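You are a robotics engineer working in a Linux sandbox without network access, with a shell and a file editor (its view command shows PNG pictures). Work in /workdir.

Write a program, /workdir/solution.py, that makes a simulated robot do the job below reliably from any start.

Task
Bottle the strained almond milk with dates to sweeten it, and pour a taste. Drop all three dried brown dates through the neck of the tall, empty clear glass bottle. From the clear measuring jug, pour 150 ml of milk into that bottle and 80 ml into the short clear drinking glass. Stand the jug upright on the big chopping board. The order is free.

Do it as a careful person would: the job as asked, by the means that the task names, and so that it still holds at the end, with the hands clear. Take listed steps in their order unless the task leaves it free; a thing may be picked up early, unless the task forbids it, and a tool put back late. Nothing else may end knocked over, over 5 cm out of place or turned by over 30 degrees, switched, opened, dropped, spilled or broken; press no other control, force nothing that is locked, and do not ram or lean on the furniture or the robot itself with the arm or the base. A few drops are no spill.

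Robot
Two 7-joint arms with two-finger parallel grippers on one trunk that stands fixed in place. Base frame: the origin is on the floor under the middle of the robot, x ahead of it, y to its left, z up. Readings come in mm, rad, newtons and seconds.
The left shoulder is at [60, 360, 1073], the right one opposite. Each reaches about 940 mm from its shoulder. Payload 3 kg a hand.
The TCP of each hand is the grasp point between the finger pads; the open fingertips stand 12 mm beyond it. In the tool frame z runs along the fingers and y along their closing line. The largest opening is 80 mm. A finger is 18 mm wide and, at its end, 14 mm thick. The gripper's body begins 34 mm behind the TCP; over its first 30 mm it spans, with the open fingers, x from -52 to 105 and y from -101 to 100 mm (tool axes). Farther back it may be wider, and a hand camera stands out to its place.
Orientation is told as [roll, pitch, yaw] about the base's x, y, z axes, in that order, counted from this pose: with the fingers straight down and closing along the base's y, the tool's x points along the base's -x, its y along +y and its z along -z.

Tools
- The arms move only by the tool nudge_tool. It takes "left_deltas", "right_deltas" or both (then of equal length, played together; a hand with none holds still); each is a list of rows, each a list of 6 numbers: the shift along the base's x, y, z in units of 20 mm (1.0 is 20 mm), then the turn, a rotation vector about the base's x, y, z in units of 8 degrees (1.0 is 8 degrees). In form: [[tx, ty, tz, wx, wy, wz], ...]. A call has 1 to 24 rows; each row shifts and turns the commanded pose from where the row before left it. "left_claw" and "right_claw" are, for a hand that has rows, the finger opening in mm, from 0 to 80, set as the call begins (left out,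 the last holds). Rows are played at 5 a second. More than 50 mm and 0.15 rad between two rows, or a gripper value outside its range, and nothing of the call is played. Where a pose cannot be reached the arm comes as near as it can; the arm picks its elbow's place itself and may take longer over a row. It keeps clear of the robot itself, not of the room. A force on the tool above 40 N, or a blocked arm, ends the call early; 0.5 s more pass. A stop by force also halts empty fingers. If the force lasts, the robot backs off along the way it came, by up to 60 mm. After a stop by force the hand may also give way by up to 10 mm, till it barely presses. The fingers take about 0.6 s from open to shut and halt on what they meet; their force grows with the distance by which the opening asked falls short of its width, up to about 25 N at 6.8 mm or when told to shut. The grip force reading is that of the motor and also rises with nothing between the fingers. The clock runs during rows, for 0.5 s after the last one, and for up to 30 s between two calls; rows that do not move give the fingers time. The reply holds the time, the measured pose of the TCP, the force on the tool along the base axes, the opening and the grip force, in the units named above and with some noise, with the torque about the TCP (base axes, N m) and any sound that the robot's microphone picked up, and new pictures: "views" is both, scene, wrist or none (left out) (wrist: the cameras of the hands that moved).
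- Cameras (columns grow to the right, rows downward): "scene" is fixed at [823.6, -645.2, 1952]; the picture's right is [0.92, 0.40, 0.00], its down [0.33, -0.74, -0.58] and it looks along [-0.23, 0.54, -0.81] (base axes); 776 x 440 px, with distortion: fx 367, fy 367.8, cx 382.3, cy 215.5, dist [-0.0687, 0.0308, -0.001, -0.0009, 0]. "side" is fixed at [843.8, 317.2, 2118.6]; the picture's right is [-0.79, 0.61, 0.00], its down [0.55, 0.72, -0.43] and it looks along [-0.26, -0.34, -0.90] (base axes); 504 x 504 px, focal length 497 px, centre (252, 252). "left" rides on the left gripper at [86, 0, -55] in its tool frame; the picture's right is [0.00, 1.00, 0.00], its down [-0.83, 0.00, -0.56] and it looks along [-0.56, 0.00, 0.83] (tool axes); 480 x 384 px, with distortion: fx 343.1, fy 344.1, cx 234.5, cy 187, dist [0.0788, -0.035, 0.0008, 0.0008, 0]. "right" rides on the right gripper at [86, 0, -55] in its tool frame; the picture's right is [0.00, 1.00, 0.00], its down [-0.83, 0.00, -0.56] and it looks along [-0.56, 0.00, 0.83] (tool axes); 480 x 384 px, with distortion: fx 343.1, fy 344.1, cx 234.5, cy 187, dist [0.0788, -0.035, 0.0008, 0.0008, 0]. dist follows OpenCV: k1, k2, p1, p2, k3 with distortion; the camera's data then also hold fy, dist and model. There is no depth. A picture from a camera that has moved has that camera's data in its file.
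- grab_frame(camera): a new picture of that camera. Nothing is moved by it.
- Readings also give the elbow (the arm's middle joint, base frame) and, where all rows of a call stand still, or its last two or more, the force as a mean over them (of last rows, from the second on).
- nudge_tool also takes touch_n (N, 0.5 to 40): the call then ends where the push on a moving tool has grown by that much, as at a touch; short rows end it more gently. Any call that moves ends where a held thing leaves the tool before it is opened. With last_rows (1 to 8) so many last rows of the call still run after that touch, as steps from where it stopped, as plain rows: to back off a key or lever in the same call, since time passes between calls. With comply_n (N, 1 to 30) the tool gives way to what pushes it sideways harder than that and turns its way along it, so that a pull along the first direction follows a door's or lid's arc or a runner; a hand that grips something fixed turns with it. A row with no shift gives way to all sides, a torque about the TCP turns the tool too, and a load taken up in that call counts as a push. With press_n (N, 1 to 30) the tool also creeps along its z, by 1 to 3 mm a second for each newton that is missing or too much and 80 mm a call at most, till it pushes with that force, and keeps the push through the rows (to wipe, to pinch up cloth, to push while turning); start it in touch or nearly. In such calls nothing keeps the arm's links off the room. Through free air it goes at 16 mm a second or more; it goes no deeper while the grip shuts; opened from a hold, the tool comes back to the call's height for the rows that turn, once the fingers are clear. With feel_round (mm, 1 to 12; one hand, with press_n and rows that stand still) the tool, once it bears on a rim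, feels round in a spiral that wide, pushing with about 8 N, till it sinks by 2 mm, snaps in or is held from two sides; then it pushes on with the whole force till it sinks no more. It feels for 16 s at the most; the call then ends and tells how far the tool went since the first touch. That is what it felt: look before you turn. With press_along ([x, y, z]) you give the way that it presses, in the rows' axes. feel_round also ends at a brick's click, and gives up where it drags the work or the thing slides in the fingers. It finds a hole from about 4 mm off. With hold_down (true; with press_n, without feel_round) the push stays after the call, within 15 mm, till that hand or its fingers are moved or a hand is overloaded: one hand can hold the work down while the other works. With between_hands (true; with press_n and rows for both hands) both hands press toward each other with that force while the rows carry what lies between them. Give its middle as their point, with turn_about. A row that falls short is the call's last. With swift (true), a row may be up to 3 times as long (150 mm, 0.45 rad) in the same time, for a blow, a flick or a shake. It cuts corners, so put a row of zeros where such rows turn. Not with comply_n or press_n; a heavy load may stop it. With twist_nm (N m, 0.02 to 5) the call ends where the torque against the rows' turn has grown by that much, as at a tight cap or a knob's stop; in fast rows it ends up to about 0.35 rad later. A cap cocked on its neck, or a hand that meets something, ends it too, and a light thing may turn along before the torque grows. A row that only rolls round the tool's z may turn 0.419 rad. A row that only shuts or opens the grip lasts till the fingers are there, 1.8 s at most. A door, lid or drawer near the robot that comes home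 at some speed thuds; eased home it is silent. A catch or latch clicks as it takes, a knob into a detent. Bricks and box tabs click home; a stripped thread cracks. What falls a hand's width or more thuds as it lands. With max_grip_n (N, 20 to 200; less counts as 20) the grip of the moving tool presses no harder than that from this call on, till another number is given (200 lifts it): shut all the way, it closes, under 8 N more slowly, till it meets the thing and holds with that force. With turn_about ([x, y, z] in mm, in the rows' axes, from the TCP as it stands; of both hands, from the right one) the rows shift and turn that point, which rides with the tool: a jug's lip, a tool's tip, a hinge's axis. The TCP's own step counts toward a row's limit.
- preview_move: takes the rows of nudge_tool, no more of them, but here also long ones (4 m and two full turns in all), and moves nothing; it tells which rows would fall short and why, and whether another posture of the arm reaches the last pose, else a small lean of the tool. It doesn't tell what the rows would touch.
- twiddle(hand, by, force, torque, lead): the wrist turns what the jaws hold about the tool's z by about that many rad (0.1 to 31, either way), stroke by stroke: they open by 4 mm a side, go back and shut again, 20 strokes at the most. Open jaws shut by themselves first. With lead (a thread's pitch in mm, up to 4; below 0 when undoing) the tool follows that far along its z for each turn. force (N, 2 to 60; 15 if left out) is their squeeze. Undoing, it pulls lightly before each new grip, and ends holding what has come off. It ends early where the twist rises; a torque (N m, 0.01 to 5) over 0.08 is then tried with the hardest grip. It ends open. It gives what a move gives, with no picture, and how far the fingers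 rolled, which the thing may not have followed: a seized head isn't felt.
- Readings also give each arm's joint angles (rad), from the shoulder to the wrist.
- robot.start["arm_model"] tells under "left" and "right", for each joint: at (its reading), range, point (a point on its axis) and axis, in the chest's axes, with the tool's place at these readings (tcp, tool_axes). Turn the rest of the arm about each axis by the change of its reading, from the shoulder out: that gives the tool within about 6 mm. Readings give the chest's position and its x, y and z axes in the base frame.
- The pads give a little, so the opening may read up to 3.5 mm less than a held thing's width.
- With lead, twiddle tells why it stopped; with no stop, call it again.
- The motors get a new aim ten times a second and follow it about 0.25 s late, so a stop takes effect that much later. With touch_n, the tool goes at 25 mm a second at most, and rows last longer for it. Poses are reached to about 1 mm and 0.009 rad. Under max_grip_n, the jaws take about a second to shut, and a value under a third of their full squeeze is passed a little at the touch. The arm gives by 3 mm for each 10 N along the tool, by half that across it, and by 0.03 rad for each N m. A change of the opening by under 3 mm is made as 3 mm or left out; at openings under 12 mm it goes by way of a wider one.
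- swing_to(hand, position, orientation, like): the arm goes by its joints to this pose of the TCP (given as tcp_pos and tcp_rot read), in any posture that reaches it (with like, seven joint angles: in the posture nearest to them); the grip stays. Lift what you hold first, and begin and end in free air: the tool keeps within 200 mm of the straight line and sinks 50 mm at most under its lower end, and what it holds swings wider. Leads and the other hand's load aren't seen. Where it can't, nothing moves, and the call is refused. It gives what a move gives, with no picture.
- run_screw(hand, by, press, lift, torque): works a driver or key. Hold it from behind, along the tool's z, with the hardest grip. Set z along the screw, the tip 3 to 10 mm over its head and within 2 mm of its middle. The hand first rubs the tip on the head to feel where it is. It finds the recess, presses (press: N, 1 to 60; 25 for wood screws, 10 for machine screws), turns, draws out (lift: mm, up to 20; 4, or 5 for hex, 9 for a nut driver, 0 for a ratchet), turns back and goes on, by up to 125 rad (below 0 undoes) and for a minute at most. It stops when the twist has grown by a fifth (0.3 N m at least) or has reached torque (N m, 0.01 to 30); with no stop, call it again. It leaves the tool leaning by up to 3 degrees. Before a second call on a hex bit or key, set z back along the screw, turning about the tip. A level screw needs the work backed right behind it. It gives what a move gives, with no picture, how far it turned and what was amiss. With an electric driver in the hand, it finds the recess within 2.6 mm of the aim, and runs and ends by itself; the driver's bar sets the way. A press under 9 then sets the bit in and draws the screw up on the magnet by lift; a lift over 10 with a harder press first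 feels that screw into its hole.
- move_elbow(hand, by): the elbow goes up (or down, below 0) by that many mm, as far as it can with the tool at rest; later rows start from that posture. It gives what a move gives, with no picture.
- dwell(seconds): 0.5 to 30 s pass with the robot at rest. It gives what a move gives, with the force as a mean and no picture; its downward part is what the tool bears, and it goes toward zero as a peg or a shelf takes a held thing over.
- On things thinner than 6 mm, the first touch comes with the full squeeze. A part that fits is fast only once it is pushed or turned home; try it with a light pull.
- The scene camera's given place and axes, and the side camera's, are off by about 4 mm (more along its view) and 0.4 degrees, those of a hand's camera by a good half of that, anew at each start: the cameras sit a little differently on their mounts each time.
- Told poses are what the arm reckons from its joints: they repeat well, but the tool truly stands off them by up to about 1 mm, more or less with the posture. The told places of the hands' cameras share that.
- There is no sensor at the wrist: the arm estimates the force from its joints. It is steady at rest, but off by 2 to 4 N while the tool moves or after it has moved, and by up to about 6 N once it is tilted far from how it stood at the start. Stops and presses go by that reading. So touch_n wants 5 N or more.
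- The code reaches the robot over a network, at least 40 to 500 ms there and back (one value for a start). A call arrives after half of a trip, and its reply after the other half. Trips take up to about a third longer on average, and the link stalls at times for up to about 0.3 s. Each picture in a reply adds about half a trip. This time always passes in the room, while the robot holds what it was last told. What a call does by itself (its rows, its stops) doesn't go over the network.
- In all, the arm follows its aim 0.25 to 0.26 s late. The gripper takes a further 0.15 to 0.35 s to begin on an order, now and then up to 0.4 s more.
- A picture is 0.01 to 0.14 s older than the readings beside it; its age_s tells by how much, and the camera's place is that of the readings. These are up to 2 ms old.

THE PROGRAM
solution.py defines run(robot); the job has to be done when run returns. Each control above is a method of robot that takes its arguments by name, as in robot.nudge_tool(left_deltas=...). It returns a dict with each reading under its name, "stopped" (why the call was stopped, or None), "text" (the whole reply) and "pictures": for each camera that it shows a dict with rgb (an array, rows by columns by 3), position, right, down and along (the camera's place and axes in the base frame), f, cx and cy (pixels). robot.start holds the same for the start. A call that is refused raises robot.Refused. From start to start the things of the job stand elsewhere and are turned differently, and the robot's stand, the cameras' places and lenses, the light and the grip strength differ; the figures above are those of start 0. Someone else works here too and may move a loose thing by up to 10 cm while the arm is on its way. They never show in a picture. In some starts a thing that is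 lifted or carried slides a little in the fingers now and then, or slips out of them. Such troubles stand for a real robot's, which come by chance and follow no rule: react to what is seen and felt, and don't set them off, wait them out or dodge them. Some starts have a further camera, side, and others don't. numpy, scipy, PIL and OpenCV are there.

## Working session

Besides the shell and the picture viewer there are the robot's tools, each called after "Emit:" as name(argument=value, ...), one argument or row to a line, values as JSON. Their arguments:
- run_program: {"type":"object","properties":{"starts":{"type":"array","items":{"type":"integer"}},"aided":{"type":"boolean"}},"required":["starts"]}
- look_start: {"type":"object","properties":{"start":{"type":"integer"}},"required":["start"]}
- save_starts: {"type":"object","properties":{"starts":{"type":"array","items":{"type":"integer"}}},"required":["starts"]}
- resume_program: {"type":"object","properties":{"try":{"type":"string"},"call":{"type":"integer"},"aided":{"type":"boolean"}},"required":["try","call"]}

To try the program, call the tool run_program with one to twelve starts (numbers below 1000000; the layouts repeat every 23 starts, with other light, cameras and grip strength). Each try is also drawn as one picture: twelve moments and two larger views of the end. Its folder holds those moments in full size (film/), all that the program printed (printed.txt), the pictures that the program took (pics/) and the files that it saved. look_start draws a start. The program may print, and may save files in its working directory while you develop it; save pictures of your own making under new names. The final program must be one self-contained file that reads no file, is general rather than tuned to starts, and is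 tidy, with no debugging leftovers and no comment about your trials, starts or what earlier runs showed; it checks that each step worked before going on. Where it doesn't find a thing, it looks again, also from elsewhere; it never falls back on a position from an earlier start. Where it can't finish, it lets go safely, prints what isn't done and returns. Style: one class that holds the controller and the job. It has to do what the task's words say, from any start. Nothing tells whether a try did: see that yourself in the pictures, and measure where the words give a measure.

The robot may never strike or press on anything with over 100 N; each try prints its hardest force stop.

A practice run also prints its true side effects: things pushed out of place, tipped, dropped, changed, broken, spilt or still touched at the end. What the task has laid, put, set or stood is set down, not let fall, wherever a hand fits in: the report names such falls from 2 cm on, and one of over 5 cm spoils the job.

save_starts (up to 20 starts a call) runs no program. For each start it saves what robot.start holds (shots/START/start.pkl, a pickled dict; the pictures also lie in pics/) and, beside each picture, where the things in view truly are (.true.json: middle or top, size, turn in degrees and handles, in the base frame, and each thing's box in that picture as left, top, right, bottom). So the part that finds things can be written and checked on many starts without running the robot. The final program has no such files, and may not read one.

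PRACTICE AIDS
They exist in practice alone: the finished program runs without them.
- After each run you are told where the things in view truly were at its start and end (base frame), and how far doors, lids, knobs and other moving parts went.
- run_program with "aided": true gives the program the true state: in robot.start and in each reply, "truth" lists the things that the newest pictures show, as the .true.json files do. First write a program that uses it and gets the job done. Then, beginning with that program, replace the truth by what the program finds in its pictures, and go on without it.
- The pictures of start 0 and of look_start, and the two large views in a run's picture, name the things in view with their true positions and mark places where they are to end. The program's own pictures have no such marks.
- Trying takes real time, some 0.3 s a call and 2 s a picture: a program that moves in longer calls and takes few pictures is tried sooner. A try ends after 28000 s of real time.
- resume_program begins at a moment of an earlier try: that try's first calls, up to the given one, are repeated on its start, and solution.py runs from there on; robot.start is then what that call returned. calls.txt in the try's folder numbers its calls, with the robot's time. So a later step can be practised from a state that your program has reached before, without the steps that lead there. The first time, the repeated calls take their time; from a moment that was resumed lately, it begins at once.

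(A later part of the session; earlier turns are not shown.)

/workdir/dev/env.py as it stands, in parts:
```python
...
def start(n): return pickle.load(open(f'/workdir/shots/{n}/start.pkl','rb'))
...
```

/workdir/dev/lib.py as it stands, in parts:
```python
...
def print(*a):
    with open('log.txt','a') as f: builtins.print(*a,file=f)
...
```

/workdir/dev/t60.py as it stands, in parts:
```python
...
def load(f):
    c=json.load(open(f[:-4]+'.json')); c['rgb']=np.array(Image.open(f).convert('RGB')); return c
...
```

View /tmp/lv_bottle.png

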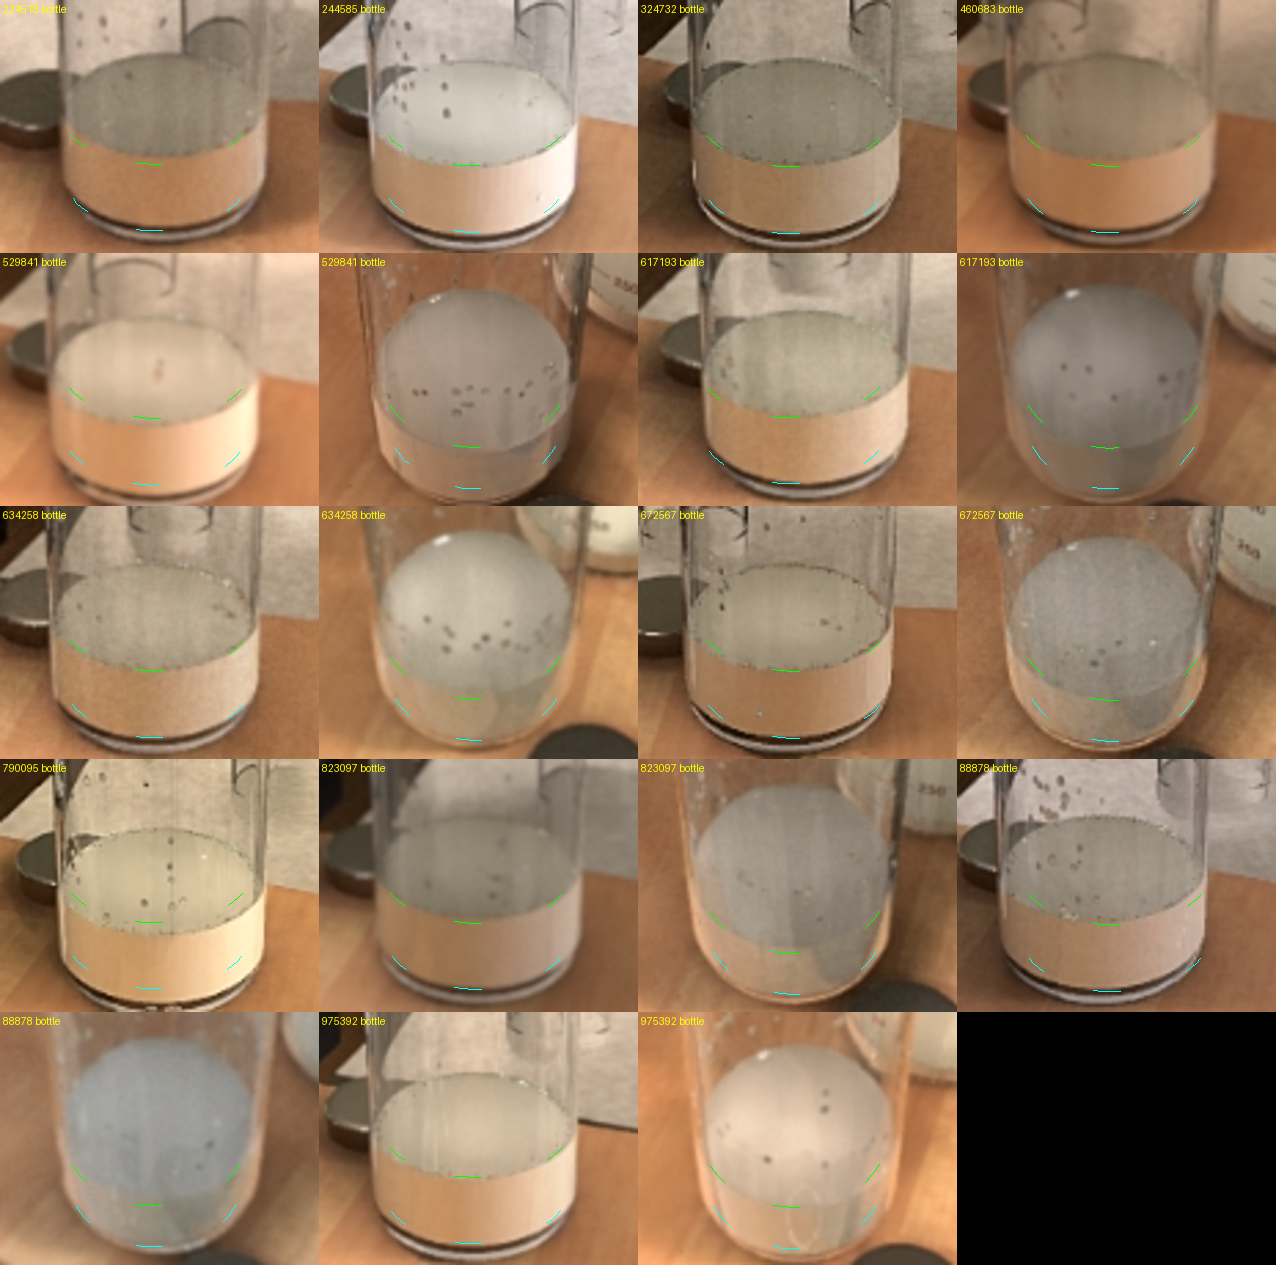

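View /tmp/lv_glass.png

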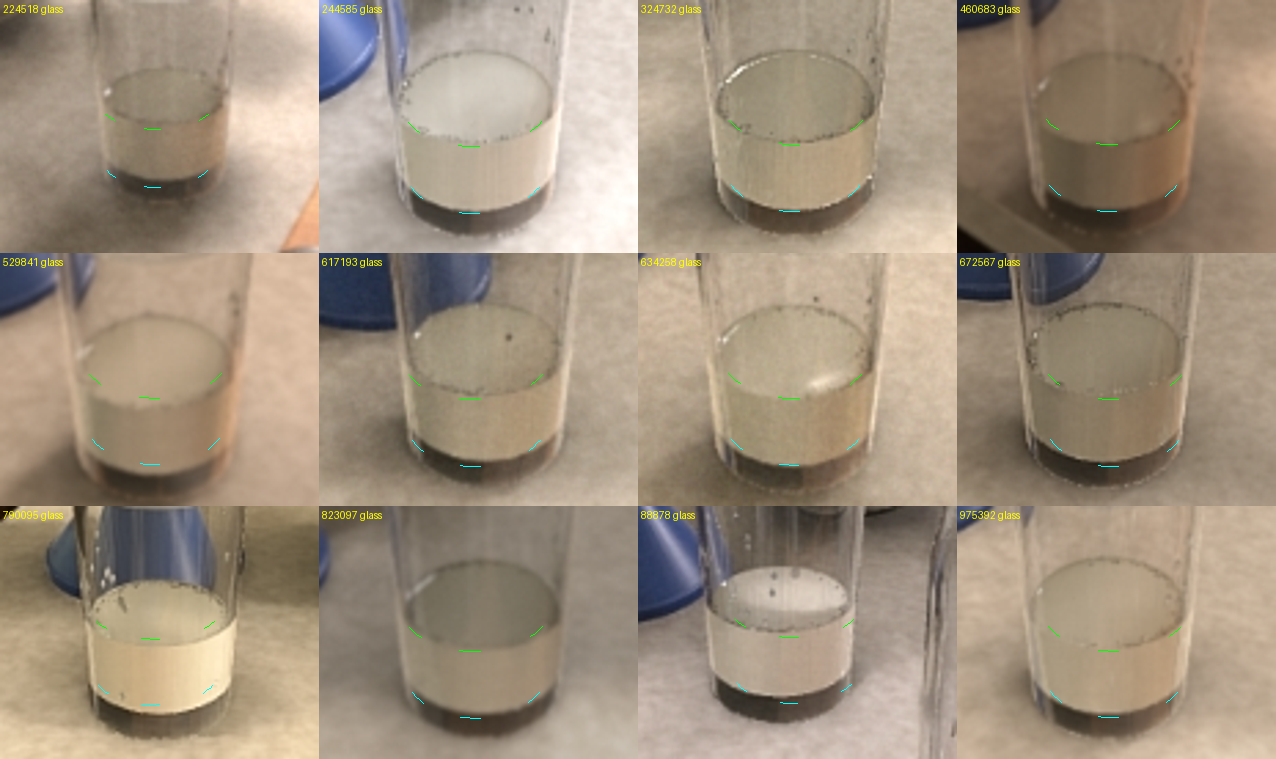

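View /workdir/runs/042_start224518/film.png

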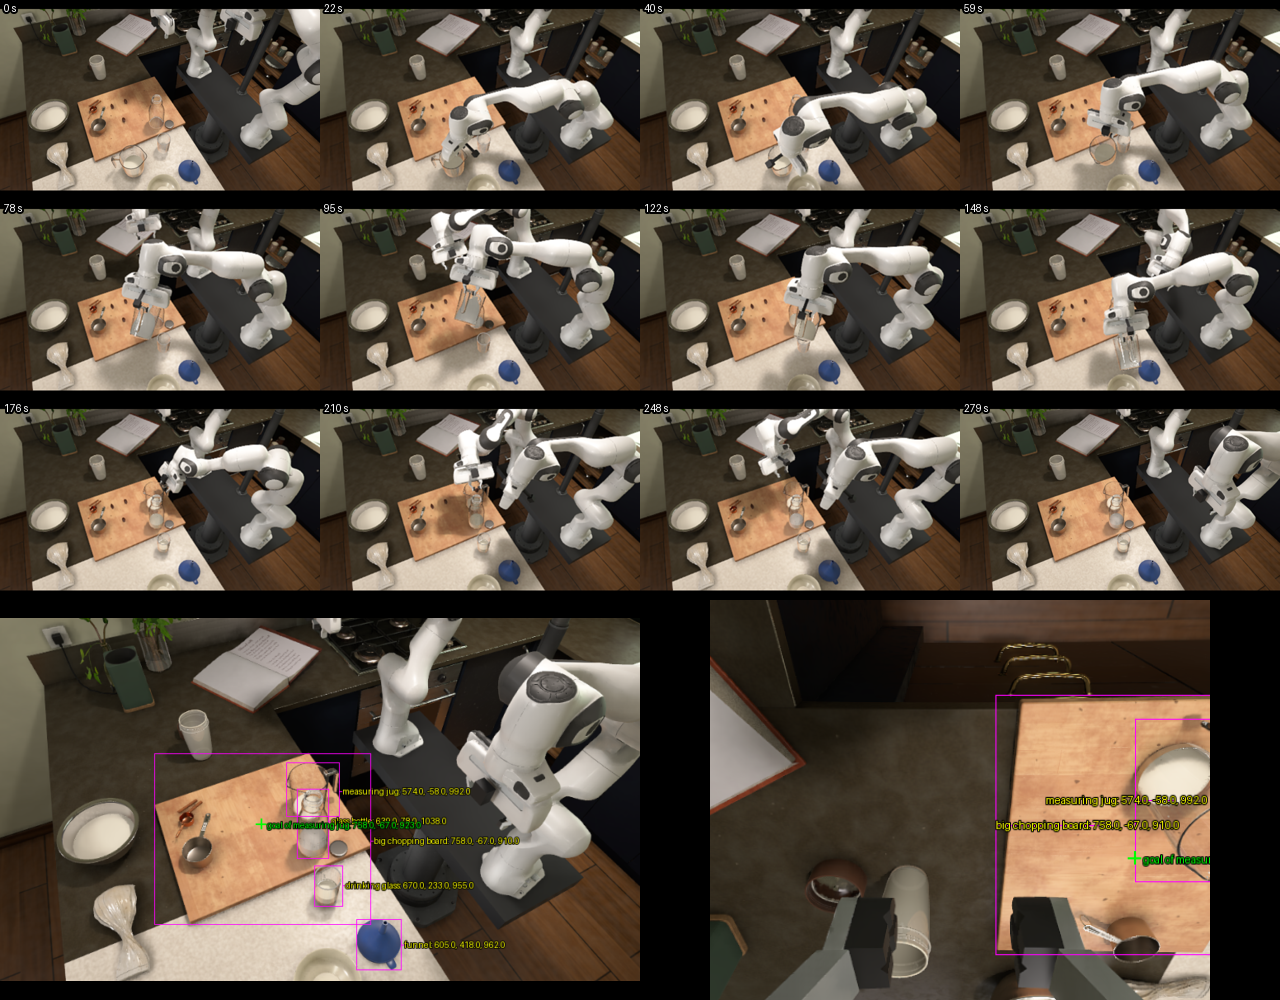

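```bash
cd /workdir/runs; for r in 042_*; do python3 - $r <<'E'
import sys,re,glob,json,numpy as np
r=sys.argv[1]; c=[l.split()[-1] for l in open(r+'/calls.txt') if l.strip()]
s=''.join(x[0] if x!='grab_frame' else 'G' for x in c)
print(r,'second looks at the held jug after call',[m.start()+1 for m in re.finditer('GGG',s)],'| tail:',s[-78:])
E
done; python3 - <<'E'
import json
for f in sorted(__import__('glob').glob('/workdir/runs/042_start224518/pics/*left.json'))[:9]:
    j=json.load(open(f)); print(f[-13:],j['position'],j['along'])
E
cd /workdir; cmp solution.py dev/final_042.py && echo final
```

```text
042_start224518 second looks at the held jug after call [39] | tail: GnGnGdGdGnnsGspnnnnnnGssGnGnnnssGsssnGnnGsGnGnnnsGsssnGnnGssGnGnnnsGssnGnnGsss
042_start244585 second looks at the held jug after call [24] | tail: GnGdGnGdGdGnnsGspnnnnnnGssGnGnnnsGssnGnnGssGnGnnnsGsssnGnnGssGnGnnnsGssnGnnGss
042_start324732 second looks at the held jug after call [24] | tail: nGnGnGnGdGdGnnsGspnnnnnnGsGnGnnnsGssnGnnGssGnGnnnsGssnGnnGssGnGnnnsGssnGnnGsss
042_start460683 second looks at the held jug after call [24] | tail: GnGnGnGdGdGnnsGspnnnnnnGssGnGnnnsGssnGnnGsssGnGnnnsGssnGnnGssGnGnnnsGssnGnnGss
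042_start529841 second looks at the held jug after call [46, 70] | tail: nGnGnGdGdGnnsGspnnnnnnGssGnGnnnsGssnGnnGsssGnGnnnsGssnGnnGssGnGnnnsGssnGnnGsss
042_start617193 second looks at the held jug after call [] | tail: GnGnGnGdGdGnnsGspnnnnnnGssGnGnnnsGssnGnnGssGnGnnnsGsssnGnnGssGnGnnnsGssnGnnGss
042_start634258 second looks at the held jug after call [] | tail: GnGdGnGdGdGnnsGspnnnnnnGsssGnGnnnsGssnGnnGssGnGnnnsGssnGnnGssGnGnnnsGssnGnnGss
042_start672567 second looks at the held jug after call [65] | tail: nGnGdGnGdGdGnnsGspnnnnnnGsGnGnnnsGssnGnnGssGnGnnnsGssnGnnGssGnGnnnsGssnGnnGsss
042_start790095 second looks at the held jug after call [] | tail: nGnGdGdGnnssGspnnnnnnnGssGnGnnnsGsssnGnnGssGnGnnnsGssnGnnGssGnGnnnsGssnGnnGsss
042_start823097 second looks at the held jug after call [] | tail: nGnGnGdGdGnnsGspnnnnnnGssGnGnnnsGsssnGnnGssGnGnnnsGssnGnnGssGnGnnnsGssnGnnGsss
042_start88878 second looks at the held jug after call [] | tail: GnGnGdGdGnnsGspnnnnnnnGsssGnGnnnsGsssnGnnGsGnGnnnsGssnGnnGssGnGnnnsGssnGnnGsss
042_start975392 second looks at the held jug after call [24] | tail: nGnGnGnGdGdGnnsGspnnnnnnGsGnGnnnsGsssnGnnGsGnGnnnsGssnGnnGssGnGnnnsGssnGnnGsss
000_left.json [218.2, 142.5, 1522.6] [0.5621, -0.0007, -0.827]
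002_left.json [512.9, 240.3, 1303.7] [0.5947, -0.1587, -0.7881]
004_left.json [409.3, 362.4, 1346.3] [0.2677, -0.3856, -0.883]
013_left.json [748.0, 317.0, 1187.7] [0.3025, -0.4663, -0.8313]
026_left.json [880.9, 361.3, 1188.2] [-0.536, -0.1431, -0.832]
032_left.json [686.1, 154.3, 1164.5] [0.5043, 0.565, -0.6531]
052_left.json [790.6, 228.0, 1350.0] [-0.1128, -0.1186, -0.9865]
146_left.json [386.1, -49.0, 1160.4] [0.8777, 0.0069, -0.4793]
159_left.json [481.6, 272.6, 1276.5] [0.4683, -0.5785, -0.6679]
final
```

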